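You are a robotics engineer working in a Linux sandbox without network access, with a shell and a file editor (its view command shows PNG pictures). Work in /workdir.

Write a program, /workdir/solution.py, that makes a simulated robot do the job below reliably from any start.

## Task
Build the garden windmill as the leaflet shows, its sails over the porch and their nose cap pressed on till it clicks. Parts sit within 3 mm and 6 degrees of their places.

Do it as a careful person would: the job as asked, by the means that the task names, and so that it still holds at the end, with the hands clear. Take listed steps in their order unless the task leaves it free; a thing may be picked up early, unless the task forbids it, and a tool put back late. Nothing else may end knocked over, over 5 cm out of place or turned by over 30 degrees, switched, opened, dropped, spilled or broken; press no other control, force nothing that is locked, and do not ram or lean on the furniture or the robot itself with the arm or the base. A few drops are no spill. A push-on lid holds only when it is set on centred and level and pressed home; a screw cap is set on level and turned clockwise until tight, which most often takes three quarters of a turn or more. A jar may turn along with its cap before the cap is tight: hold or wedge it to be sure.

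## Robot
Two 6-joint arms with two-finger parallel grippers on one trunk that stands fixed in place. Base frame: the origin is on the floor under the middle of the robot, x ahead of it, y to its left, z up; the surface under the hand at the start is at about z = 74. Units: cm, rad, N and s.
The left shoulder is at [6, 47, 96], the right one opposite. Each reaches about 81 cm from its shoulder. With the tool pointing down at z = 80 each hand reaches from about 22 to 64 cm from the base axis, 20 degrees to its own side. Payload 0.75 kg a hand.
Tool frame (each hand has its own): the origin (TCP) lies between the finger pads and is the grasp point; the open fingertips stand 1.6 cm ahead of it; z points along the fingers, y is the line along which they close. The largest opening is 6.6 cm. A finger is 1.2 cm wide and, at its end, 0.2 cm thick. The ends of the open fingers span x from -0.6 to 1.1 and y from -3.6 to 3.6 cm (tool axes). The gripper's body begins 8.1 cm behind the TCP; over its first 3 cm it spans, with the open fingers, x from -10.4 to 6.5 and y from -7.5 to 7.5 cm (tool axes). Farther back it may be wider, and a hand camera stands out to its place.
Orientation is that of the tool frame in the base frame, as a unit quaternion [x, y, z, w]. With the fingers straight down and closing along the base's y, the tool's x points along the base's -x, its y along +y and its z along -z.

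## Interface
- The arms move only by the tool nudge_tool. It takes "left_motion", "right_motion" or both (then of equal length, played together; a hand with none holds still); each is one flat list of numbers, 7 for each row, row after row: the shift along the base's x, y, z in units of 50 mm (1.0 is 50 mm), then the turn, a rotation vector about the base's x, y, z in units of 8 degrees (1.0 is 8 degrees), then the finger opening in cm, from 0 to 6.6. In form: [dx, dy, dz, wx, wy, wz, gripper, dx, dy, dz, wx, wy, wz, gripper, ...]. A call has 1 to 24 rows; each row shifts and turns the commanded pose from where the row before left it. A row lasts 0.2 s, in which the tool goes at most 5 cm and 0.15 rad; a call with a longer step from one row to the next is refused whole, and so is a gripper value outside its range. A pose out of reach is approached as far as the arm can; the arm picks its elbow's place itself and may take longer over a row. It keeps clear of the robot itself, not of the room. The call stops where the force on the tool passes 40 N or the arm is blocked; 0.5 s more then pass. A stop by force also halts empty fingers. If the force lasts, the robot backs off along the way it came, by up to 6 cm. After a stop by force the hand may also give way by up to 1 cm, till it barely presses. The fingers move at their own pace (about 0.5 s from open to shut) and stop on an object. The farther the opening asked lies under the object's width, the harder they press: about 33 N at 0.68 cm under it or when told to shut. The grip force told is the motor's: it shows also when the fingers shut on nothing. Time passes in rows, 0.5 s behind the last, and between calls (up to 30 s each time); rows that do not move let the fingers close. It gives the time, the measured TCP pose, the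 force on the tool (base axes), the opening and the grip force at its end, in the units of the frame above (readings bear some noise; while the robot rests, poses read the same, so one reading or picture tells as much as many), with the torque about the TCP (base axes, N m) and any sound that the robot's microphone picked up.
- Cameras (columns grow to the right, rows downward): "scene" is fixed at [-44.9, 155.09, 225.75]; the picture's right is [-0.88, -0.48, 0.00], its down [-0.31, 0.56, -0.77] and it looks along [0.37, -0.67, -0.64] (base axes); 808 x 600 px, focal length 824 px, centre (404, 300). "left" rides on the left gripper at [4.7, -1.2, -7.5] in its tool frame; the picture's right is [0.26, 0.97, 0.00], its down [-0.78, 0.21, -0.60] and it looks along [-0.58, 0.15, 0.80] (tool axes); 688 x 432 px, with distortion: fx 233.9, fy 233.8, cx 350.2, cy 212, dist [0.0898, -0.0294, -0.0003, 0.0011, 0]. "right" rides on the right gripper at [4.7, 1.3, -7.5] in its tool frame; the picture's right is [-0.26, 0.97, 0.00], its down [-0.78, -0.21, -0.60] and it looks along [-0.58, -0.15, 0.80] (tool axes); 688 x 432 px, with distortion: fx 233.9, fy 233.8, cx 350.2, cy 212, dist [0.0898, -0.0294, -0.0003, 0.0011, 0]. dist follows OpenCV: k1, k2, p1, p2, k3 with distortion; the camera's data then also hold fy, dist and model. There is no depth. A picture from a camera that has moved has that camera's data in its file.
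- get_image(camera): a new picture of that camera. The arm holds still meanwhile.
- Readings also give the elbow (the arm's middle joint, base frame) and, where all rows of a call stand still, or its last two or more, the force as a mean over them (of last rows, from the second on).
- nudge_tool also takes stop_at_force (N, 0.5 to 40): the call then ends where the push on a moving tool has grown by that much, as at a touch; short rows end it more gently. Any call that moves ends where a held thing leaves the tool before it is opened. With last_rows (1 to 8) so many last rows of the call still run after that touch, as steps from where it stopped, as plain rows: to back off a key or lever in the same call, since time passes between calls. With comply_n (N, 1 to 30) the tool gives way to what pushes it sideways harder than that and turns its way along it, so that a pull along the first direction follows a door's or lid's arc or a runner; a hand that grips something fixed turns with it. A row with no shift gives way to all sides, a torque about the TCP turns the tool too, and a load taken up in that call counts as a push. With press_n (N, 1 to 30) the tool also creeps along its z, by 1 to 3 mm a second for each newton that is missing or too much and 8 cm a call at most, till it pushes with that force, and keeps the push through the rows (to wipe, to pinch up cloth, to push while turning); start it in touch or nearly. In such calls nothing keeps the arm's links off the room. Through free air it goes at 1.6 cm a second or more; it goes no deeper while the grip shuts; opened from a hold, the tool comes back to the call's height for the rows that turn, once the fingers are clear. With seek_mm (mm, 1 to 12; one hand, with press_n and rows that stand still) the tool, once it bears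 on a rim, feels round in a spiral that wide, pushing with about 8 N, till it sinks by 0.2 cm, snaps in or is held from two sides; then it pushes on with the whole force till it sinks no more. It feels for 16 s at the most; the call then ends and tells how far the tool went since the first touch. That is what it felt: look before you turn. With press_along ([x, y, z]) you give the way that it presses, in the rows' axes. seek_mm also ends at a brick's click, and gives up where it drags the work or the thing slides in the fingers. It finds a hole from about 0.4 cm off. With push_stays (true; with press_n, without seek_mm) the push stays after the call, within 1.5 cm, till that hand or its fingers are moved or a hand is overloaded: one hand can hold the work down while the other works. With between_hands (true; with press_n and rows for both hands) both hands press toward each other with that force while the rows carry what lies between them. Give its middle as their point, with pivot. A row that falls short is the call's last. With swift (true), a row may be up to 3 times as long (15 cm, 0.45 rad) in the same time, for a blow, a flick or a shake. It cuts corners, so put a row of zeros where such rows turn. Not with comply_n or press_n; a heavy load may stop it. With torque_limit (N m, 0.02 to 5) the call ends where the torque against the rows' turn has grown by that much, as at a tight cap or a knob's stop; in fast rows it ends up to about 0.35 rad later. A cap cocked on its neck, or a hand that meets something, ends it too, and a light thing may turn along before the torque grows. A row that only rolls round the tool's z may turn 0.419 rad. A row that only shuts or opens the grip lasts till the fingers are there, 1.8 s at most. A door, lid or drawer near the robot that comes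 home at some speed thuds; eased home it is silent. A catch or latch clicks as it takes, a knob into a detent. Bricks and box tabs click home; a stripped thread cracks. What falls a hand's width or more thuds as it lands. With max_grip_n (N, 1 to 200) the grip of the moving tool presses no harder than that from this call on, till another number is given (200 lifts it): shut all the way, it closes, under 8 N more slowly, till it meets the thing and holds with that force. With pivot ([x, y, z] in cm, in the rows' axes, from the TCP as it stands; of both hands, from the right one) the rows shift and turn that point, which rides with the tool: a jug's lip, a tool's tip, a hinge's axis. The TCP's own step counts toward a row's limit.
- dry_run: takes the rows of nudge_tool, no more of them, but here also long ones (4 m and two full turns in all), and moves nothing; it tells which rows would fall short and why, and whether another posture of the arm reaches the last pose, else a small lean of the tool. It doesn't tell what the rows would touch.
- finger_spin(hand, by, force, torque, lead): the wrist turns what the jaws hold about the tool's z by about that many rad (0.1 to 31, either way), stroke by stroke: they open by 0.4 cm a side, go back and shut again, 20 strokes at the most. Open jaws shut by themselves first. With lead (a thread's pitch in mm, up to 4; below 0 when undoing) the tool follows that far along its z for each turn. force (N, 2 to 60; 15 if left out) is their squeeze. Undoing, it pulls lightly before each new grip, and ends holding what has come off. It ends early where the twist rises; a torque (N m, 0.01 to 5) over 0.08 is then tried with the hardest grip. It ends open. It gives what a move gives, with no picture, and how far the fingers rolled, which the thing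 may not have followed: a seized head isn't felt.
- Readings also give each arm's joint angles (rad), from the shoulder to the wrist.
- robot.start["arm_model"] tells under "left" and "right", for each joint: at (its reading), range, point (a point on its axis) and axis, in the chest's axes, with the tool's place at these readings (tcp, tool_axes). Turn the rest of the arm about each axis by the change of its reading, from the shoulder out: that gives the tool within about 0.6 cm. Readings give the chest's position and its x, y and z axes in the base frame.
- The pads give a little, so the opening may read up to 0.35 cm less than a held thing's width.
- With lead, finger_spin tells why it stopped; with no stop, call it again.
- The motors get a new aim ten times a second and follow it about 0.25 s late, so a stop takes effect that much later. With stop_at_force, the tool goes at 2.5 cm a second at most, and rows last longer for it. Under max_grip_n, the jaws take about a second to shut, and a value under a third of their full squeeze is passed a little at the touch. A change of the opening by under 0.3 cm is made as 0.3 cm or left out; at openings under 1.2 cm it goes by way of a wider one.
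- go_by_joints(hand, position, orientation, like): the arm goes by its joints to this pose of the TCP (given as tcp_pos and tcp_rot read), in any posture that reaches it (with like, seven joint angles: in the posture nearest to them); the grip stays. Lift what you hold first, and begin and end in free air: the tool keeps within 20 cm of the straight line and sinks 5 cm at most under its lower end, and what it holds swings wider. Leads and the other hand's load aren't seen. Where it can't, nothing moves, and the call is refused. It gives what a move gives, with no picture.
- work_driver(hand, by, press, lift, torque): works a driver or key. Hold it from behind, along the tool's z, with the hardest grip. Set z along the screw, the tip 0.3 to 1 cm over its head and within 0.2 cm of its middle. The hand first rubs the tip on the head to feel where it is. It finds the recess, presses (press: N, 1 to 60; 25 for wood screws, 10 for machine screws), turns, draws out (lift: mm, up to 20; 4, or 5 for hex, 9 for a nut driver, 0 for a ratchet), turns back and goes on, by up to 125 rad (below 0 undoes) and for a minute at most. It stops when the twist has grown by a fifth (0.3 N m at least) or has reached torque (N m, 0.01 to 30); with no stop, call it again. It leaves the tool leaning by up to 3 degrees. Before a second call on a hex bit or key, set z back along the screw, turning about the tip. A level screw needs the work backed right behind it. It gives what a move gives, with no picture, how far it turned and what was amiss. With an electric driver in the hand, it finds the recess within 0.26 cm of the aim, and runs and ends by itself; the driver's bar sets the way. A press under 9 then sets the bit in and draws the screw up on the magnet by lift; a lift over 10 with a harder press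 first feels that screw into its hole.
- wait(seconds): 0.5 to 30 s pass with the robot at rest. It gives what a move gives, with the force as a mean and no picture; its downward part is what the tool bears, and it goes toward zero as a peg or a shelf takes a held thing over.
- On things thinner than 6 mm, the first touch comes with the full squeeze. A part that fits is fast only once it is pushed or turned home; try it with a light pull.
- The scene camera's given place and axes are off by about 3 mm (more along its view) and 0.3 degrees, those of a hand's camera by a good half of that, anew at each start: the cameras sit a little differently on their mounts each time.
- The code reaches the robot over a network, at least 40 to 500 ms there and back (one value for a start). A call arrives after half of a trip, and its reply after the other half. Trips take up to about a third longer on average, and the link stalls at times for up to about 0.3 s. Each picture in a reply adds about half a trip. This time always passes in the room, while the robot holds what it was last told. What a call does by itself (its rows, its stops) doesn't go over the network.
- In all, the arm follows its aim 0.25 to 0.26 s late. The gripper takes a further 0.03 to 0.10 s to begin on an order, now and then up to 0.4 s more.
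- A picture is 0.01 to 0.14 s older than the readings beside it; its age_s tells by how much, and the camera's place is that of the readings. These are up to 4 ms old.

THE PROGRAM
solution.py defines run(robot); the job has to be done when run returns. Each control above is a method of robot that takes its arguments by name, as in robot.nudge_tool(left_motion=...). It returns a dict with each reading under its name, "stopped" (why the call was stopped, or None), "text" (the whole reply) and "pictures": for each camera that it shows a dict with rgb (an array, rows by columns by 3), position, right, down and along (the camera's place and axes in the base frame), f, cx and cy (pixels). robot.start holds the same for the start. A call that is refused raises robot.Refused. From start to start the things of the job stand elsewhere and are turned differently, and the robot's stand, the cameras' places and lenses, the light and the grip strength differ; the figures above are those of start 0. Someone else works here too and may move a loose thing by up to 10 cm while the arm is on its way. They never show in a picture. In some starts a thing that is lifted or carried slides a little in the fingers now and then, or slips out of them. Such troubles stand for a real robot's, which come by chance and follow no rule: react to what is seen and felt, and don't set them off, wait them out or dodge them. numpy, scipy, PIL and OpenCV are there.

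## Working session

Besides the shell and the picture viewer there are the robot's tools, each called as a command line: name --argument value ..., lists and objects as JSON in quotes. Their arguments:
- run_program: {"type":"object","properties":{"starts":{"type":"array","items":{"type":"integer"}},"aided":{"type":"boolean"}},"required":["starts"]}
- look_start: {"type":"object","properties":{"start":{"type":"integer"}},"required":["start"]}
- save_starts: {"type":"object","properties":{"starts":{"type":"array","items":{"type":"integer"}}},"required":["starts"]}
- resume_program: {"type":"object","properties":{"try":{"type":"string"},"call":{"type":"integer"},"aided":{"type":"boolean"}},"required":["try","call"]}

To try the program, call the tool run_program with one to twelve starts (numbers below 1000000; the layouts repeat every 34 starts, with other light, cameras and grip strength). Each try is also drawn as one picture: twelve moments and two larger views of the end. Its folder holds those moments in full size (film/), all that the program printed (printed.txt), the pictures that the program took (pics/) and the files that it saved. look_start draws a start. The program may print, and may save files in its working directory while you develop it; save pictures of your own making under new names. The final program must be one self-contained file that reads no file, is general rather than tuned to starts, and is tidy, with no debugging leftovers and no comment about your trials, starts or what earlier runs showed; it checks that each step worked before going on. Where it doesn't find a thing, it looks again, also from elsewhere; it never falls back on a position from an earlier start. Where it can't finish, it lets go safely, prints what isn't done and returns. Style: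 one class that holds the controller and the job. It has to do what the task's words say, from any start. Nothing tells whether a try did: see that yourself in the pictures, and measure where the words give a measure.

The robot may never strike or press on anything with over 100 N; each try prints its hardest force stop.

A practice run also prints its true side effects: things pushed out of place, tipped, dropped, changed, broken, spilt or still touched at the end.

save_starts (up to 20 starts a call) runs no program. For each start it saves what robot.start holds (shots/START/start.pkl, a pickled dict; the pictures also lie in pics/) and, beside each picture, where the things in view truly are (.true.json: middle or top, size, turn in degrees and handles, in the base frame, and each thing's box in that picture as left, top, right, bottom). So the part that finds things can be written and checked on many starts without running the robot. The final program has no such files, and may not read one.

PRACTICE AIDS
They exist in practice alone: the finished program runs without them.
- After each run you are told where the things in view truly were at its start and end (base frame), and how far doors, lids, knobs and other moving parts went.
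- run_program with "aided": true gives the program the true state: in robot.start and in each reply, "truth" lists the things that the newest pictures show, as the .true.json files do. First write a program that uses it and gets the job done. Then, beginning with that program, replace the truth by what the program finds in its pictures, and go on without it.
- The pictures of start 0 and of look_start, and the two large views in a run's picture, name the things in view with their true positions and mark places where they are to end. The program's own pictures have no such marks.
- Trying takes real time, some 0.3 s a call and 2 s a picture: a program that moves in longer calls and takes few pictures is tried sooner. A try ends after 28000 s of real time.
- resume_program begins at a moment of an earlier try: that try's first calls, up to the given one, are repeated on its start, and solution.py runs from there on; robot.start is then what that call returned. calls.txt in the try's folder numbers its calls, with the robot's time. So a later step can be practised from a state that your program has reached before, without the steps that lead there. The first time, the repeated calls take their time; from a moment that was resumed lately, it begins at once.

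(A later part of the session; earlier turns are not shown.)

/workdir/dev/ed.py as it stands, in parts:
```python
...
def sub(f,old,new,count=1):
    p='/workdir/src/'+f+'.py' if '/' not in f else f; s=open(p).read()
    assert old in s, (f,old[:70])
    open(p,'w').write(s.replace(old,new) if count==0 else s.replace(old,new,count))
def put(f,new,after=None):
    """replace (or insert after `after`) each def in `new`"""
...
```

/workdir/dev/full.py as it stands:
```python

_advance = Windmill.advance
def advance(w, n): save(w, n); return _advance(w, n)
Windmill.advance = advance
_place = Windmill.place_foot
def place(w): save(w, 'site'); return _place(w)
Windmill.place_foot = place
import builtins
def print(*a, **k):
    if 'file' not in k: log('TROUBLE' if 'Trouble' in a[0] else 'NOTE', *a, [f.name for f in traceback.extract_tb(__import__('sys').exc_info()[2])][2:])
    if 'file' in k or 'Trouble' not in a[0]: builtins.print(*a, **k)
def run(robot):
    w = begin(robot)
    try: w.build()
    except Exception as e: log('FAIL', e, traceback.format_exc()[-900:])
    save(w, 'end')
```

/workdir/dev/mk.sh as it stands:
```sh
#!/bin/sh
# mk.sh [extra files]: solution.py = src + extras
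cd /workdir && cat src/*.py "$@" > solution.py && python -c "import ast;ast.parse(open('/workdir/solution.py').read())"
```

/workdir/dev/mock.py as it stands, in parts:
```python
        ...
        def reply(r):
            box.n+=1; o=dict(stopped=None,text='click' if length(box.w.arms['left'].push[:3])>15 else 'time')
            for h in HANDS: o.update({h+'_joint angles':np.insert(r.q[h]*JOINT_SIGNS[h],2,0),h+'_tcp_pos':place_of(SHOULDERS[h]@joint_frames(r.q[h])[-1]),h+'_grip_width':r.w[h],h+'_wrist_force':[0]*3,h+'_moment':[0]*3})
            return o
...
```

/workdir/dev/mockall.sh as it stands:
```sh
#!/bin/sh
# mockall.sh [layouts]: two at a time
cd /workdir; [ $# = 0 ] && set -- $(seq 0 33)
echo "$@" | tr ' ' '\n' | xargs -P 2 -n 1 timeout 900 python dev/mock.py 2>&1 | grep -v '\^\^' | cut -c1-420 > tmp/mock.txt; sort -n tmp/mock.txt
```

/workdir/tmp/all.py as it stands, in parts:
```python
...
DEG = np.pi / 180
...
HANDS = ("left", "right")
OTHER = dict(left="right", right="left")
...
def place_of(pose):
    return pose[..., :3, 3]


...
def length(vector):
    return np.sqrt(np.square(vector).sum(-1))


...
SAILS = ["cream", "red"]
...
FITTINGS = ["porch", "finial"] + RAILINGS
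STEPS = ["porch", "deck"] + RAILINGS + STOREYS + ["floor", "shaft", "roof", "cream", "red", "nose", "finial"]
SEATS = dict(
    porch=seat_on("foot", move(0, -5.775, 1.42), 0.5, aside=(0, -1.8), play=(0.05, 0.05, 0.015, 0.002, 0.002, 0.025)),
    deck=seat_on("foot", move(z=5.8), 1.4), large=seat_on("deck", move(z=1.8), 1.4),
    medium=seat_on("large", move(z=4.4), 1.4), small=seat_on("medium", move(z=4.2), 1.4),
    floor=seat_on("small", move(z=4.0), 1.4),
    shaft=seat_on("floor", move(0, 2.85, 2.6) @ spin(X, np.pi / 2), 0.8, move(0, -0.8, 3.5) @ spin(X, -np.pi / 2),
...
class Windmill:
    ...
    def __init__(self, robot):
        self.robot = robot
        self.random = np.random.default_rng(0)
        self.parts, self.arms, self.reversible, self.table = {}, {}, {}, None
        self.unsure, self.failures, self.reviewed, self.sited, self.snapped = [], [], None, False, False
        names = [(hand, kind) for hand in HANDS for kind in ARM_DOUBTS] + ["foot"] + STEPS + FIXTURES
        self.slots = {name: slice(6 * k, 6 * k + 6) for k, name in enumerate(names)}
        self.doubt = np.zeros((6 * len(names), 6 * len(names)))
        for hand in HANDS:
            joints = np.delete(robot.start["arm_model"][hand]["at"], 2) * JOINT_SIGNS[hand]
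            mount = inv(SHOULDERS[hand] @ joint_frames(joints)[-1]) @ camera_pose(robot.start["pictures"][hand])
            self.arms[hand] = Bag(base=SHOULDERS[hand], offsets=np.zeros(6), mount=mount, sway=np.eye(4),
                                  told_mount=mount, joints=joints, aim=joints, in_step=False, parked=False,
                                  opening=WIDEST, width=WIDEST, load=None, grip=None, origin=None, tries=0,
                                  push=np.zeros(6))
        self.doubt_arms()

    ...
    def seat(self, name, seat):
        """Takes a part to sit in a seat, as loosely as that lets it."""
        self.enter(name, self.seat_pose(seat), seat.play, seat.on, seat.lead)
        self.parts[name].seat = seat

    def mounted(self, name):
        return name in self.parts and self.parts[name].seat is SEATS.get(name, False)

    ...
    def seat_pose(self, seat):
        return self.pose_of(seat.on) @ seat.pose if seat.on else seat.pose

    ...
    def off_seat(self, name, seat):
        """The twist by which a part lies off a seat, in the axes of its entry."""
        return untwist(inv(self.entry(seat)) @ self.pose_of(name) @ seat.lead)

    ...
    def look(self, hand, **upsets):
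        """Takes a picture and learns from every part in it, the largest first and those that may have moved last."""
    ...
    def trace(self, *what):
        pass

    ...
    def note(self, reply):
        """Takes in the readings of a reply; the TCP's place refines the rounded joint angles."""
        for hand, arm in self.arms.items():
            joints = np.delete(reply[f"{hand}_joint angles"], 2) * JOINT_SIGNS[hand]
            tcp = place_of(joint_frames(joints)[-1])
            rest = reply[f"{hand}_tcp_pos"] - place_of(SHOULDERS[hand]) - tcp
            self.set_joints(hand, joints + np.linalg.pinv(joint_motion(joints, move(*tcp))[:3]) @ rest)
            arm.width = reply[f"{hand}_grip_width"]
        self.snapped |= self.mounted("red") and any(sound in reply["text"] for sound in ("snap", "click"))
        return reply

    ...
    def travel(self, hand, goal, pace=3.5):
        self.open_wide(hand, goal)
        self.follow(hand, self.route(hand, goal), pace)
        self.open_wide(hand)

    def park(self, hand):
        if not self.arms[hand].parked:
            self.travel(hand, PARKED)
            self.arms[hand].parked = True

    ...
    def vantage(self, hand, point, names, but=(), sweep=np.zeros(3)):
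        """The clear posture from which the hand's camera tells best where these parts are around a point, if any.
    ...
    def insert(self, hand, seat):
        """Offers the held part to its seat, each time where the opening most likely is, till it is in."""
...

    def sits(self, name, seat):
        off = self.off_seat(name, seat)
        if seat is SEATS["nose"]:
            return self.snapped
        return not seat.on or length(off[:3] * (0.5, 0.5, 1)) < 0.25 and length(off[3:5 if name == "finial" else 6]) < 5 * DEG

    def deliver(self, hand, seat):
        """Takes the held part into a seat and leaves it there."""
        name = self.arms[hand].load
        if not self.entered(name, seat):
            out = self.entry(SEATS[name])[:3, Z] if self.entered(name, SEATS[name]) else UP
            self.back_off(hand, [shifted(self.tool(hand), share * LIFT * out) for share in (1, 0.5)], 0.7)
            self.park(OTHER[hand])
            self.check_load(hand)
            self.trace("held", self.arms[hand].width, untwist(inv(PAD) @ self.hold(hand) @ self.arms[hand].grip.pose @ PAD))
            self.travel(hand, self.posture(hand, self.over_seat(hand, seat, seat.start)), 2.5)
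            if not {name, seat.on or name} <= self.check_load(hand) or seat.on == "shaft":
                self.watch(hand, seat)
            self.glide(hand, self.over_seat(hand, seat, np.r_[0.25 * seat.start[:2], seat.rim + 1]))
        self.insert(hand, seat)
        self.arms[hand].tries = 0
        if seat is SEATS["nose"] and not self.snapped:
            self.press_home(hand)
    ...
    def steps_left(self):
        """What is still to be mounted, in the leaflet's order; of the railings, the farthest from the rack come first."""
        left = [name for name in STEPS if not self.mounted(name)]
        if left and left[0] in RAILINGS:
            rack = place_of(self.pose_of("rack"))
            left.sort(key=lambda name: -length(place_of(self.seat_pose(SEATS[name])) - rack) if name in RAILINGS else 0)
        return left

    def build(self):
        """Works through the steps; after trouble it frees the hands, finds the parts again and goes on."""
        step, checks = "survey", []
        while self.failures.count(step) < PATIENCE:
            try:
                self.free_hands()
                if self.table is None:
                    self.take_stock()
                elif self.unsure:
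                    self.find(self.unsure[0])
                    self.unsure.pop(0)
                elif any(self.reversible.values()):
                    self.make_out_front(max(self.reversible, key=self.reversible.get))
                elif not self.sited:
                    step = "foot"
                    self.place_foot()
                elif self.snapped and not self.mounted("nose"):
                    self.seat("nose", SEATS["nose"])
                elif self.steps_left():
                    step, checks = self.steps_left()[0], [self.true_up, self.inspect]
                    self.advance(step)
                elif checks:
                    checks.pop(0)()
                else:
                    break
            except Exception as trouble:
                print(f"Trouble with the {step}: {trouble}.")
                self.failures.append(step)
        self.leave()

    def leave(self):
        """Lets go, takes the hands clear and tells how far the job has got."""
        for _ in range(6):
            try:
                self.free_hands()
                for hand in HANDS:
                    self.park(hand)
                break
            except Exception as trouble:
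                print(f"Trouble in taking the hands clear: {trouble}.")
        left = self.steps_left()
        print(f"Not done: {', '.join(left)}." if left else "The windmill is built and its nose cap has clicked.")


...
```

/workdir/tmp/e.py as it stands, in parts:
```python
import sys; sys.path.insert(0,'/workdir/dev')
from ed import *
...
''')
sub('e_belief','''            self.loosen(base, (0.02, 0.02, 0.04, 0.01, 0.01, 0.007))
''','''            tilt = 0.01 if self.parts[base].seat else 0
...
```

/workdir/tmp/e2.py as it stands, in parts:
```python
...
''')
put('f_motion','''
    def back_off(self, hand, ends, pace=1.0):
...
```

```bash
cd /workdir && cat > tmp/e1.py <<'EOF'
import sys; sys.path.insert(0,'/workdir/dev')
from ed import *
put('h_job', '''
    def sits(self, name, seat):
        """Whether a part lies in its seat. On the shaft, which has play itself, it is mostly the depth that tells."""
        off, slack = self.off_seat(name, seat), 2 if name in SAILS else 1
        if seat is SEATS["nose"]:
            return self.snapped
        turn = off[3:5] if name == "finial" else off[3:]
        return not seat.on or length(off[:3] * (0.5, 0.5, 1)) < 0.25 * slack and length(turn) < 5 * DEG * slack

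    def inspect(self):
        """Looks the mill over from both sides, and marks each of its parts that isn't seen for a closer look."""
        unseen, self.thudded = [name for name in STEPS if self.mounted(name) and name != "shaft"], False
        for hand in HANDS:
            self.park(OTHER[hand])
            posture = self.vantage(hand, place_of(self.seat_pose(SEATS["deck"])), set(unseen) & set(FITTINGS))
            if posture is not None:
                self.travel(hand, posture)
                seen = self.look(hand).found
                unseen = [name for name in unseen if name not in seen]
        self.trace("unseen", unseen)
        self.unsure += unseen
''')
sub('h_job','''                elif self.snapped and not self.mounted("nose"):''','''                elif self.thudded:
                    self.inspect()
                elif self.snapped and not self.mounted("nose"):''')
sub('h_job','''        left = self.steps_left()
        print(''','''        left = [name for name in STEPS if not self.mounted(name) or name in self.unsure]
        print(''')
sub('f_motion','''        self.snapped |=''','''        self.thudded |= "thud" in reply["text"]
        self.snapped |=''')
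sub('e_belief','''        self.unsure, self.failures, self.reviewed, self.sited, self.snapped = [], [], None, False, False
''','''        self.unsure, self.failures, self.reviewed = [], [], None
        self.sited = self.snapped = self.thudded = False
''')
EOF
python tmp/e1.py && grep -h "NOTE" runs/04[5-9]_*/log.txt runs/050_*/log.txt | cut -d' ' -f3- | sed -E 's/[0-9.]+/N/g' | sort | uniq -c | sort -rn | head -20; cat src/d_vision.py
```

```text
     40 heard: snap
     40 The windmill is built and its nose cap has clickedN []
     11 stopped in row N (left hand): the held thing left the tool; the commanded pose is now the measured one
     11 left hand out of reach, approached as far as the arm can: row N (row N: the arm would meet the robot's body; short by N cm and N rad)
      8 heard: thud
      4 stopped in row N (right hand): the held thing left the tool; the commanded pose is now the measured one
      3 Not done: small, floor, shaft, roof, cream, red, nose, finialN []
      3 Not done: roof, cream, red, nose, finialN []
      3 Not done: medium, small, floor, shaft, roof, cream, red, nose, finialN []
      3 Not done: deck, railing N, railing N, railing N, railing N, railing N, railing N, railing N, railing N, large, medium, small, floor, shaft, roof, cream, red, nose, finialN []
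      2 stopped in row N (right hand): the force on the tool passed its limit at N N (the readings are from after the stop); the commanded pose is now the measured one
      2 Not done: nose, finialN []
      2 Not done: floor, shaft, roof, cream, red, nose, finialN []
      1 stopped (left hand): the held thing left the tool; the commanded pose is now the measured one
      1 heard: thud, thud
      1 Not done: red, nose, finialN []
      1 Not done: railing N, large, medium, small, floor, shaft, roof, cream, red, nose, finialN []
      1 Not done: large, medium, small, floor, shaft, roof, cream, red, nose, finialN []
      1 Not done: cream, red, nose, finialN []
# ---------------------------------------------------------------- pictures

SIGHTS = np.array([(np.sin(lean) * np.cos(a), np.sin(lean) * np.sin(a), np.cos(lean))
                   for lean, count in ((0, 1), (22 * DEG, 8), (42 * DEG, 12), (60 * DEG, 16))
                   for a in np.arange(count) * 2 * np.pi / count])


def tones(rgb):
    """Brightness and two colour differences, scaled for finding edges."""
    r, g, b = rgb[..., 0], rgb[..., 1], rgb[..., 2]
    total = r + g + b + 60
    return np.stack([total / 520, 3.5 * (r - g) / total, 1.6 * (r + g - 2 * b) / total], -1)


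def plain_tones(rgb):
    """Like tones, but blur mixes these evenly, so that edges stay where they are."""
    return (rgb / np.float32(255)) ** 1.4 @ np.array([(1, 3, 1.5), (1, -3, 1.5), (1, 0, -3)], np.float32)


def project(view, points):
    return points[..., :2] / np.maximum(points[..., 2:], 1e-3) * view.f + view.centre


def rays_of(view, pixels):
    return np.c_[(pixels - view.centre) / view.f, np.ones(len(pixels))]


def on_level(view, pixels, height):
    """Where the rays through these pixels meet a level plane."""
    rays, eye = rays_of(view, pixels) @ view.pose[:3, :3].T, place_of(view.pose)
    return eye + rays * ((height - eye[Z]) / np.minimum(rays[:, Z], -1e-3))[:, None]


def find_table(views):
    """The pose of the table top: that at which wood gives way to something else all along its rim."""
    grid = np.stack(np.meshgrid(np.arange(0.0, 120), np.arange(-100.0, 101), [TABLE]), -1)[:, :, 0]
    wood, seen = 0, np.float32(0.01)
    for view in views:
        pixels = project(view, apply(inv(view.pose), grid))
        wood, seen = wood + lookup(np.sqrt(view.wood) * view.free, pixels), seen + lookup(view.free, pixels)
    wood = np.where(seen > 1, wood / seen, np.nan)
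    rim = np.array([(x, y, 0) for t in np.linspace(-0.97, 0.97, 40) for side in (1, -1) for x, y in ((side, t), (t, side))])
    best = np.array([58.0, 0, 0])
    for step in (1.5, 0.4):
        stances = best + step * np.mgrid[-12:13, -18:19, -15:16].reshape(3, -1).T * (1, 1, DEG)
        inner, outer = (lookup(wood, (apply(standing(stances), rim * TABLE_HALF + by * np.trunc(rim)) - grid[0, 0])[..., :2])
                        for by in (-step - 0.3, step + 0.3))
        best = stances[np.nansum(inner - outer, 1).argmax()]
    return standing(best)


def ahead(points):
    """Whether points lie where the table roughly is."""
    return (points[..., X] > 19) & (points[..., X] < 88) & (np.abs(points[..., Y]) < 68)


def lookup(image, pixels):
    flat = np.clip(pixels, -9, 9999).astype(np.float32).reshape(len(pixels), -1, 2)
    return cv2.remap(image, flat, None, cv2.INTER_LINEAR).reshape(pixels.shape[:-1] + image.shape[2:])


def blank_out(view, mask, corners, margin):
    """Strikes a convex solid, given in the camera's axes, from a mask."""
    front, back = corners[corners[:, Z] >= 0.3], corners[corners[:, Z] < 0.3][:, None]
    if len(front):
        cut = back + (front - back) * ((0.3 - back[..., Z]) / (front[:, Z] - back[..., Z]))[..., None]
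        hull = cv2.convexHull(project(view, np.vstack([front, cut.reshape(-1, 3)])).round().astype(np.int32))
        cv2.fillConvexPoly(mask, hull, 0)
        cv2.polylines(mask, [hull], True, 0, 2 * margin + 1)


def camera_pose(picture):
    pose = move(*picture["position"])
    pose[:3, :3] = Rotation.from_matrix(np.array([picture[k] for k in ("right", "down", "along")]).T).as_matrix()
    return pose


def develop(picture):
    """A picture without lens distortion, with its tones and its light as judged by the table top."""
    f, centre = picture["f"], np.array([picture["cx"], picture["cy"]])
    lens, ideal = (np.array([[f, 0, centre[0]], [0, fy, centre[1]], [0, 0, 1]]) for fy in (picture.get("fy", f), f))
    inner = np.pad(np.ones(np.subtract(picture["rgb"].shape[:2], 8), np.uint8), 4)
    rgb, free = (cv2.undistort(image, lens, np.array(picture.get("dist", np.zeros(5))), None, ideal)
                 for image in (np.asarray(picture["rgb"], np.uint8), inner))
    view = Bag(rgb=rgb, f=f, centre=centre, pose=camera_pose(picture), free=free * inner, light=np.ones(3),
               tone=tones(cv2.GaussianBlur(rgb.astype(np.float32), (0, 0), 0.6)),
               plain=cv2.GaussianBlur(plain_tones(rgb), (0, 0), 0.6))
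    pixels = np.argwhere(free[::8, ::8])[:, ::-1] * 8
    wood = rgb[pixels[:, 1], pixels[:, 0]].astype(float)
    wood = wood[ahead(on_level(view, pixels, TABLE)) & (wood[:, 0] > 90) & (wood[:, 1] > 1.1 * wood[:, 2])]
    if len(wood) > 30:
        view.light = np.percentile(wood, 55, axis=0) / PAINTS["table"]
    view.wood = likeness(view, view.tone, np.array(PAINTS["table"]), np.float32(1))
    return view


def cast(bodies, rays):
    """Depth, paint, normal and body number where each ray first meets a (solids, pose) of the list."""
    hit = Bag(depth=np.full(len(rays), np.inf), paint=np.zeros((len(rays), 3)) + PAINTS["table"],
              normal=np.zeros((len(rays), 3)), body=np.full(len(rays), -1))
    for number, (solids, pose) in enumerate(bodies):
        eye, along = place_of(inv(pose)), rays @ pose[:3, :3] + 1e-12
        a, b = (solids.low - eye) / along, (solids.high - eye) / along
        near = np.flatnonzero(np.minimum(a, b).max(1).clip(0) < np.minimum(np.maximum(a, b).min(1), hit.depth))
        if not len(near):
            continue
        slope = solids.planes[:, :3] @ along[near].T + 1e-12
        reach = -(solids.planes[:, :3] @ eye + solids.planes[:, 3])[:, None] / slope
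        entries = np.where(slope < 0, reach, -np.inf)
        entry = np.maximum.reduceat(entries, solids.first)
        leave = np.minimum.reduceat(np.where(slope > 0, reach, np.inf), solids.first)
        entry[(entry >= leave) | (entry <= 0)] = np.inf
        solid, depth = entry.argmin(0), entry.min(0)
        face = ((entries == depth) & (solids.owner[:, None] == solid)).argmax(0)
        first = depth < hit.depth[near]
        near = near[first]
        hit.depth[near], hit.paint[near], hit.body[near] = depth[first], solids.paints[face[first]], number
        hit.normal[near] = solids.planes[face[first], :3] @ pose[:3, :3].T
    return hit


def shaded(hit, up):
    """The colours of a cast under light from above, and how much each surface faces that light."""
    facing = np.where(hit.body < 0, 1, np.clip(hit.normal @ up, -0.2, 1))
    lit = np.maximum(facing, facing * (2 - facing))
    return hit.paint * (SIDE_LIGHT + (1 - SIDE_LIGHT) * lit[:, None]), facing


def likeness(view, seen, colours, facing):
    """From 0 to 1: how well the tones seen agree with these colours in the picture's light."""
    due = tones(np.minimum(colours * view.light, 255)).astype(np.float32)
    slack = (0.32 - 0.14 * facing).astype(np.float32)
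    miss = (np.log((seen[..., 0] + 1e-3) / due[..., 0]) / slack) ** 2
    miss += ((seen[..., 1] - due[..., 1]) / (0.06 + 0.25 * np.abs(due[..., 1] - 0.24))) ** 2
    miss += ((seen[..., 2] - due[..., 2]) / (0.07 + 0.15 * np.abs(due[..., 2] - 0.47))) ** 2
    return 1 / (1 + 0.25 * miss) ** 2


def gloss_likeness(view, seen, colours, facing):
    """Like likeness, for paint, whose tops may be pale with glare."""
    glare = 85 * (facing > 0.9)[..., None]
    return np.maximum(likeness(view, seen, colours, facing), 0.6 * likeness(view, seen, colours + glare, facing))


def templates(thing, rest=np.eye(4)):
    """For each line of sight, points on and around a thing that rests so.

    A row holds the point, the thing's colour there or next to it, how much that surface faces the light,
    whether the point is on the thing, and whether it bears the key paint.
    """
    key = rest.round(2).tobytes()
    if key not in thing.templates:
        corners, rows, random = apply(rest, thing.corners), [], np.random.default_rng(0)
        middle = (corners.min(0) + corners.max(0)) / 2
        for sight in SIGHTS:
            eye = move(*(middle + (30 + thing.radius) * sight)) @ spin(Z, np.arctan2(sight[Y], sight[X]))
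            eye = eye @ spin(Y, np.arccos(sight[Z]) + np.pi)
            flat = project(Bag(f=1, centre=0), apply(inv(eye), corners))
            step = np.sqrt(np.ptp(flat, axis=0).prod()) / 36
            halo = round(0.012 / step) + 1
            grid = np.stack(np.meshgrid(*(np.arange(low - 2 * halo * step, high + 2 * halo * step, step)
                                          for low, high in zip(flat.min(0), flat.max(0))), [1.0]), -1)
            hit = cast([(thing, inv(eye) @ rest)], grid.reshape(-1, 3))
            away, nearest = distance_transform_edt(hit.body.reshape(grid.shape[:2]) < 0, return_indices=True)
            away, nearest = away.ravel(), np.ravel_multi_index(nearest, away.shape).ravel()
            used = np.flatnonzero((away == 0) | ((away > halo) & (away <= 2 * halo)))
            colours, facing = shaded(hit, eye[Z, :3])
            _, group, sizes = np.unique(hit.paint[used] @ (1, 1e3, 1e6) + 0.5 * (facing[used] > 0.5),
                                        return_inverse=True, return_counts=True)
            share = np.cumsum(sizes[np.sort(group)] ** -0.5)
            order = np.lexsort((random.random(len(used)), group))
            drawn = used[order[np.searchsorted(share, (np.arange(120) + 0.5) / 120 * share[-1])]]
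            source = nearest[drawn]
            rows.append(np.c_[apply(eye, grid.reshape(-1, 3)[drawn] * hit.depth[source, None]), colours[source],
                              facing[source], away[drawn] == 0, (hit.paint[drawn] == PAINTS[thing.key]).all(1)])
        thing.templates[key] = np.array(rows, np.float32)
    return thing.templates[key]


def match(view, template, poses, stride=1):
    """How much a picture speaks for a thing at each pose; what it doesn't show counts nothing."""
    poses = inv(view.pose) @ poses
    toward_eye = -np.einsum("nij,ni->nj", poses[:, :3, :3], place_of(poses)) - template[0, :, :3].mean(0)
    rows = template[(toward_eye @ SIGHTS.T).argmax(1), ::stride]
    pixels = project(view, apply(poses.astype(np.float32), rows[..., :3]))
    like = gloss_likeness(view, lookup(view.tone, pixels), rows[..., 3:6], rows[..., 6])
    ground = lookup(view.ground, pixels)
    vote = 0.6 * (like - ground - 0.02) / (like + ground + 0.02) + 0.4 * (like - ground)
    return (np.where(rows[..., 7] > 0, vote, -np.maximum(vote, 0)) * lookup(view.unclaimed, pixels)).mean(1)


def search(views, thing, rest, random, allowed):
    """The likeliest poses of a thing on the table by its colours, each with the pictures that show it best."""
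    template = templates(thing, rest)
    marks = template[template[..., 8 if template[..., 8].any() else 7] > 0]
    typical = marks[marks[:, 6].argsort()[[len(marks) // 3, len(marks) * 5 // 6]]]
    seeds, scores = [np.zeros((0, 3))], [np.zeros(0)]
    for view in views:
        like = np.maximum(*(gloss_likeness(view, view.tone[::2, ::2], mark[3:6], mark[6]) for mark in typical))
        like = (like - view.ground[::2, ::2]) * view.unclaimed[::2, ::2]
        pixels = np.argwhere(like > 0.1)[:, ::-1] * 2
        pixels = pixels[allowed(on_level(view, pixels, TABLE + marks[:, Z].mean()))]
        if not len(pixels):
            continue
        _, cell, crowd = np.unique(pixels // 24 @ (1, 99), return_inverse=True, return_counts=True)
        chance = like[pixels[:, 1] // 2, pixels[:, 0] // 2].astype(float) ** 2 / np.sqrt(crowd[cell])
        count = min(8 * len(pixels), 800 + 3000 // len(views))
        pixels = pixels[random.choice(len(pixels), count, p=chance / chance.sum())]
        mark, yaw = marks[random.integers(len(marks), size=count), None, :3], random.uniform(-np.pi, np.pi, count)
        places = on_level(view, pixels, TABLE + mark[:, 0, Z]) - apply(spin(Z, yaw), mark)[:, 0]
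        seeds.append(np.c_[places[:, :2], yaw])
        scores.append(np.where(allowed(places), match(view, template, standing(seeds[-1]), 3), -1))
    seeds = np.vstack(seeds)[np.argsort(-np.concatenate(scores))]
    spread = np.array([0.5 + 0.15 * thing.radius, 0.5 + 0.15 * thing.radius, 0.12 + 1 / thing.radius])

    def shown(view, spot):
        return lookup(view.unclaimed, project(view, apply(inv(view.pose) @ standing(spot), template[0, :, :3]))).mean()

    while len(seeds):
        near = length(seeds[:, :2] - seeds[0, :2]) < 2 + 0.6 * thing.radius
        spots, seeds = seeds[near][:6], seeds[~near]
        nearest = sorted(views, key=lambda view: -shown(view, spots[0]) / length(place_of(view.pose - standing(spots[0]))))[:3]
        for scale in (1, 0.8, 0.6, 0.4, 0.3, 0.2, 0.12, 0.07):
            tries = np.repeat(spots[:max(1, round(6 * scale))], 20, axis=0)
            tries[1:] += random.normal(size=tries[1:].shape) * spread * scale
            tries = np.vstack([tries, spots[0] + np.outer(np.arange(1, 8), (0, 0, np.pi / 4))])
            score = sum(match(view, template, standing(tries)) for view in nearest)
            spots = tries[np.argsort(-score)]
        yield Bag(score=score.max() / (0.3 + sum(shown(view, spots[0]) for view in nearest)), pose=standing(spots[0]) @ rest,
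                  views=[view for view in nearest if shown(view, spots[0]) > 0.25])


def all_pixels(rows, columns):
    return np.argwhere(np.ones((rows, columns)))[:, ::-1]


def as_expected(view, bodies):
    """From 0 to 1 at each pixel: how well the picture agrees with these (solids, pose) on the table."""
    tone = view.tone[::2, ::2]
    hit = cast([(solids, inv(view.pose) @ pose) for solids, pose in bodies], rays_of(view, 2 * all_pixels(*tone.shape[:2])))
    like = gloss_likeness(view, tone.reshape(-1, 3), *shaded(hit, view.pose[Z, :3]))
    return cv2.resize(like.reshape(tone.shape[:2]), view.free.shape[::-1])


def relief(obstacles, point):
    """The heights of the table and of what stands on it round a point, as a picture from far above."""
    chart = Bag(pose=move(*point[:2], 1000) @ spin(X, np.pi), f=3000, centre=np.array([90, 90]))
    hit = cast([(solids, inv(chart.pose) @ pose) for solids, pose in obstacles], rays_of(chart, all_pixels(180, 180)))
    chart.heights = np.maximum(1000 - hit.depth, TABLE).reshape(180, 180).astype(np.float32)
    return chart


def sunk_in(chart, thing, poses):
    """How deep a thing at each pose is sunk into a relief, but for a few points that may be at an opening."""
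    points = apply(poses, thing.bulk.points)
    return np.percentile(lookup(chart.heights, project(chart, apply(inv(chart.pose), points))) - points[..., Z], 96, axis=-1)


def tumbled(thing, poses, chart, scale, random):
    """The poses stirred at random, then put at heights at which the thing may lie on that relief."""
    poses = poses @ twist(random.normal(size=(len(poses), 6)) * scale * (2, 2, 1, 0.3, 0.3, 0.3))
    poses = poses[poses[:, Z, Z] > 0.75]
    sunk = sunk_in(chart, thing, poses)
    return shifted(poses, np.outer(sunk - np.clip(sunk, -1.6, 0.2), UP))


def search_fallen(views, thing, last, chart, random):
    """A likely pose, by its colours, of a thing that has fallen from `last` onto a relief."""
    poses = np.array([upright(*place_of(last), yaw_of(last))] * 10)
    for scale in np.geomspace(1, 0.05, 10):
        poses = tumbled(thing, np.repeat(poses, 30, axis=0), chart, scale, random)
        score = sum(match(view, templates(thing), poses) for view in views)
        poses = poses[np.argsort(0.01 * length(place_of(poses - last)[:, :2]) - score)[:10]]
    return poses[0]


def visible_edges(view, bodies):
    """The edges of the first body that should show, with the change of tone due across each.

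    Across the outline of a near body any change will do, since the hands' shadows and the background are not known.
    """
    thing, pose = bodies[0]
    points, tangents = apply(pose, thing.points), thing.tangents @ pose[:3, :3].T
    flat = points[:, :2] / np.maximum(points[:, 2:], 1e-3)
    along = tangents[:, :2] - flat * tangents[:, 2:]
    span = length(along) * 0.16 * view.f / np.maximum(points[:, Z], 1e-3)
    span *= (points[:, Z] > 2) & (lookup(view.free, project(view, points)) > 0)
    pitch = max(2.5, span.sum() / 900)
    used = np.flatnonzero(np.diff(np.cumsum(span) // pitch, prepend=0))
    used = used[cast(bodies, np.c_[flat[used], np.ones(len(used))]).depth > 0.998 * points[used, Z] - 0.03]
    points, flat, along = points[used], flat[used], unit(along[used])
    normals = np.c_[-along[:, 1], along[:, 0]]
    beside = np.vstack([flat + pixels / view.f * normals for pixels in (-1.5, -0.05, 0.05, 1.5)])
    hit = cast(bodies, np.c_[beside, np.ones(len(beside))])
    due = np.split(tones(np.minimum(shaded(hit, view.pose[Z, :3])[0] * view.light, 270)), 4)
    paint, normal, body = (np.split(values, 4) for values in (hit.paint, hit.normal, hit.body))
    step = (due[3] + due[2] - due[1] - due[0]) / 2
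    smooth = (paint[1] == paint[2]).all(1) & ((normal[1] * normal[2]).sum(1) > 0.85)
    outline = (body[1] != body[2]) & (body[0] != body[3]) & (length(points) < 29)
    shows = (((due[3] - due[0]) * (due[2] - due[1])).sum(1) > 0.005) & ~smooth | outline
    points, normals, step, outline = points[shows], normals[shows], step[shows], outline[shows]
    slope = np.c_[normals, -(normals * flat[shows]).sum(1)] * view.f / points[:, 2:] @ pose[:3, :3]
    return Bag(pixels=project(view, points), normals=normals, step=step, level=(due[1] + due[2])[shows, 0] / 2,
               anyhow=np.maximum(outline, 0.15 * (np.minimum(body[1], body[2])[shows] < 0)),
               due=np.clip(np.square(step).sum(1) / 0.05, 0.4 * outline, 1),
               shadowed=np.interp(length(points), (13, 20), (0.7, 0.2)), motion=np.c_[slope, np.cross(apply(inv(pose), points), slope)])


def changes_across(image, edges, reach):
    """The pixels at each half step across each edge, and how much the image changes there."""
    line = edges.pixels[:, None] + np.arange(-reach - 1, reach + 1.1, 0.5)[:, None] * edges.normals[:, None]
    along = edges.normals[:, None, ::-1] * (1, -1)
    profile = sum(lookup(image, line + side * along) for side in (-0.7, 0.7)) / 2
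    return line[:, 2:-2], profile[:, 4:] - profile[:, :-4]


def edge_strength(view, edges, reach):
    """From 0 to 1 at each half pixel across each edge: how much the picture shows that edge there."""
    line, change = changes_across(view.tone, edges, reach)
    change[..., 0] *= np.clip(edges.level[:, None] / (lookup(view.tone, line)[..., 0] + 1e-3), 1, 2)
    size, hue = length(change), edges.step[:, None, 1:]
    agreement = np.clip((change * unit(edges.step)[:, None]).sum(-1) / (size + 1e-6), 0, 1) ** 2
    by_hue = np.clip(((change[..., 1:] * hue).sum(-1) + 0.01) / (0.4 * np.square(hue).sum(-1) + 0.01), 0, 1)
    size *= np.maximum(np.maximum(agreement, by_hue * edges.shadowed[:, None]), edges.anyhow[:, None])
    size *= lookup(view.free, line)
    return size ** 2 / (size ** 2 + (0.04 + 0.18 * length(edges.step))[:, None] ** 2)


def rough_fit(view, edges, spread, random):
    """The twist, drawn from this covariance, that lays most edges on edges of the picture."""
    root = np.linalg.cholesky(spread + 1e-12 * np.eye(6))
    motion = edges.motion @ root
    scatter = np.percentile(length(motion), 80)
    reach = int(min(3.5 * scatter + 2, 36))
    some = slice(None, None, len(motion) // 130 + 1)
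    strength = edge_strength(view, Bag(**{key: value[some] for key, value in vars(edges).items()}), reach)
    best, scale, rows = np.zeros((1, 6)), 1.3, np.arange(len(strength))
    while scale * scatter > 0.4:
        blurred = cv2.GaussianBlur(strength, (0, 1), max(0.6 * scale * scatter, 0.5))
        tries = np.vstack([best, best[random.integers(len(best), size=400)] + scale * random.normal(size=(400, 6))])
        columns = np.clip(np.rint(2 * (tries @ motion[some].T + reach)), 0, 4 * reach).astype(int)
        score = blurred[rows, columns].mean(1) * np.exp(-0.006 * np.square(tries).sum(1))
        best, scale = tries[np.argsort(-score)[:6]], 0.6 * scale
    return root @ best[0]


def fine_fit(view, edges, spread, drift):
    """Robust least squares on the edges near by, for a body that has gone `drift` from its prior.

    Gives the further twist, what the picture alone tells of it, and the share of edges found.
    The seventh unknown is how far bright surfaces bleed over dark ones.
    """
    strength, size = edge_strength(view, edges, 3), length(changes_across(view.plain, edges, 3)[1])
    a, b, c = size[:, :-2], size[:, 1:-1], size[:, 2:]
    peak = (b > a) & (b >= c)
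    offsets = np.arange(-2.5, 2.6, 0.5) + 0.25 * (c - a) / np.maximum(2 * b - a - c, 1e-6) * peak
    motion = np.c_[edges.motion, np.tanh(2 * edges.step[:, 0])]
    prior = np.zeros((7, 7))
    prior[:6, :6], prior[6, 6] = inv(spread + 1e-10 * np.eye(6)), 1 / 0.15 ** 2
    step, rows = np.zeros(7), np.arange(len(motion))
    for width in (2.0, 1.4, 1.0, 0.8, 0.8):
        weights = peak * strength[:, 1:-1] / (1 + ((offsets - (motion @ step)[:, None]) / width) ** 2) ** 2
        chosen = weights.argmax(1)
        weighted = motion.T * weights[rows, chosen] * 1.5
        information, pull = weighted @ motion, weighted @ offsets[rows, chosen]
        step = np.linalg.solve(information + prior, pull - prior[:, :6] @ drift)
    seen = weights.max(1)
    share = information[:6, 6] / (information[6, 6] + prior[6, 6])
    return Bag(step=step[:6], information=information[:6, :6] - np.outer(share, information[6, :6]),
               pull=pull[:6] - share * pull[6], weights=seen, quality=seen.sum() / np.maximum(seen, edges.due).sum(),
               pixels=edges.pixels + offsets[rows, chosen, None] * edges.normals)


def fit_body(view, bodies, spread, random):
    """Fits the first body to the picture; None if too little of it shows."""
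    (thing, pose), drift = bodies[0], np.zeros(6)
    edges = visible_edges(view, bodies)
    for turn in range(5):
        if len(edges.pixels) < 10:
            return None
        if turn == 0 and np.einsum("ij,jk,ik->i", edges.motion, spread, edges.motion).mean() > 1:
            step = rough_fit(view, edges, spread, random)
        else:
            fit = fine_fit(view, edges, spread, drift)
            step = fit.step
            if turn == 4 or np.abs(edges.motion @ step).max() < 1.2:
                fit.pull, fit.step = fit.pull + fit.information @ drift, drift + step
                return fit
        drift = drift + step
        edges = visible_edges(view, [(thing, pose @ twist(drift))] + bodies[1:])


def support(fit):
    """How well a picture bears a fit out: the edges it accounts for, each counted once, times its quality."""
    crowd = np.exp(-np.square(fit.pixels[:, None] - fit.pixels).sum(-1) / 8) @ fit.weights
    return fit.quality * (fit.weights ** 2 / (crowd + 1e-6)).sum()


def far_fit(view, bodies, noise, upset, least, random):
    """The move of the first body, by up to several times an upset, that accounts for clearly more edges, or None."""
    (thing, pose), (spread, axes), found = bodies[0], upset, None
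    for step in random.normal(size=(60, 6)) * spread * (3, 3, 3, 2, 2, 2):
        jump = axes @ twist(step) @ inv(axes)
        root = adjoint(inv(jump) @ axes) * spread
        fit = fit_body(view, [(thing, pose @ jump)] + bodies[1:], noise + root @ root.T, random)
        if fit and fit.quality > 0.35 and support(fit) > least:
            least, found = support(fit), jump @ twist(fit.step)
    return found


def edge_credit(view, bodies):
    """How many of the first body's edges show in the picture, less a share of those that should."""
    edges = visible_edges(view, bodies)
    return (edge_strength(view, edges, 1).max(1) - 0.25 * edges.due).sum() if len(edges.due) else 0


def mismatches(view, scenes, region):
    """How badly each of several scenes, drawn over a part of the picture and lit face by face as that is, agrees with it."""
    outside = np.ones_like(view.free)
    blank_out(view, outside, region, 3)
    x, y, width, height = cv2.boundingRect((view.free > outside).astype(np.uint8))
    if width * height < 30:
        return np.zeros(len(scenes))
    stride = int(np.sqrt(width * height) / 110) + 1
    window = np.s_[y:y + height:stride, x:x + width:stride]
    used, seen = (view.free > outside)[window], view.tone[window]
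    rays, misses = rays_of(view, np.mgrid[window][::-1].reshape(2, -1).T), []
    for bodies in scenes:
        hit = cast(bodies, rays)
        colours = np.minimum(shaded(hit, view.pose[Z, :3])[0].reshape(seen.shape) * view.light, 255)
        faces = np.unique((hit.normal.round(2) @ (1, 1e3, 1e6))[used.ravel()], return_inverse=True)[1]
        for due, real in zip(np.moveaxis(colours, -1, 0), view.rgb[window][used].T):
            due[used] *= np.clip((np.bincount(faces, real) + 500) / (np.bincount(faces, due[used]) + 500), 0.5, 1.4)[faces]
        real, due = (cv2.GaussianBlur(image.mean(2) * used + 1, (0, 0), 14 / stride) for image in (view.rgb[window], colours))
        colours *= (real / due)[..., None]
        miss = np.square(seen - tones(cv2.GaussianBlur(colours, (0, 0), 1.0 / stride))).sum(-1)
        misses.append(stride ** 2 * (miss / (miss + 0.3))[used].sum() - 8 * edge_credit(view, bodies))
    return np.array(misses)
```

```bash
cd /workdir && dev/mk.sh dev/debug.py dev/full.py && time dev/mockall.sh 21 28 3 10 && for r in 049; do rm -rf runs/${r}_*/pics runs/${r}_*/v*.pkl runs/${r}_*/v*.jpg; done; df -h . | tail -1; rm -rf tmp/src051; cp -r src tmp/src051
```

```text
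3 calls 955 58s carries 25 slides 3 missing [] [] 0
10 calls 850 69s carries 23 slides 1 missing [] [] 0
21 calls 885 60s carries 22 slides 3 missing [] [] 0
28 calls 848 49s carries 23 slides 1 missing [] [] 0
/dev/vda        252G   35G   47G  43% /
real	2m9.788s
user	3m53.703s
sys	0m1.915s
```

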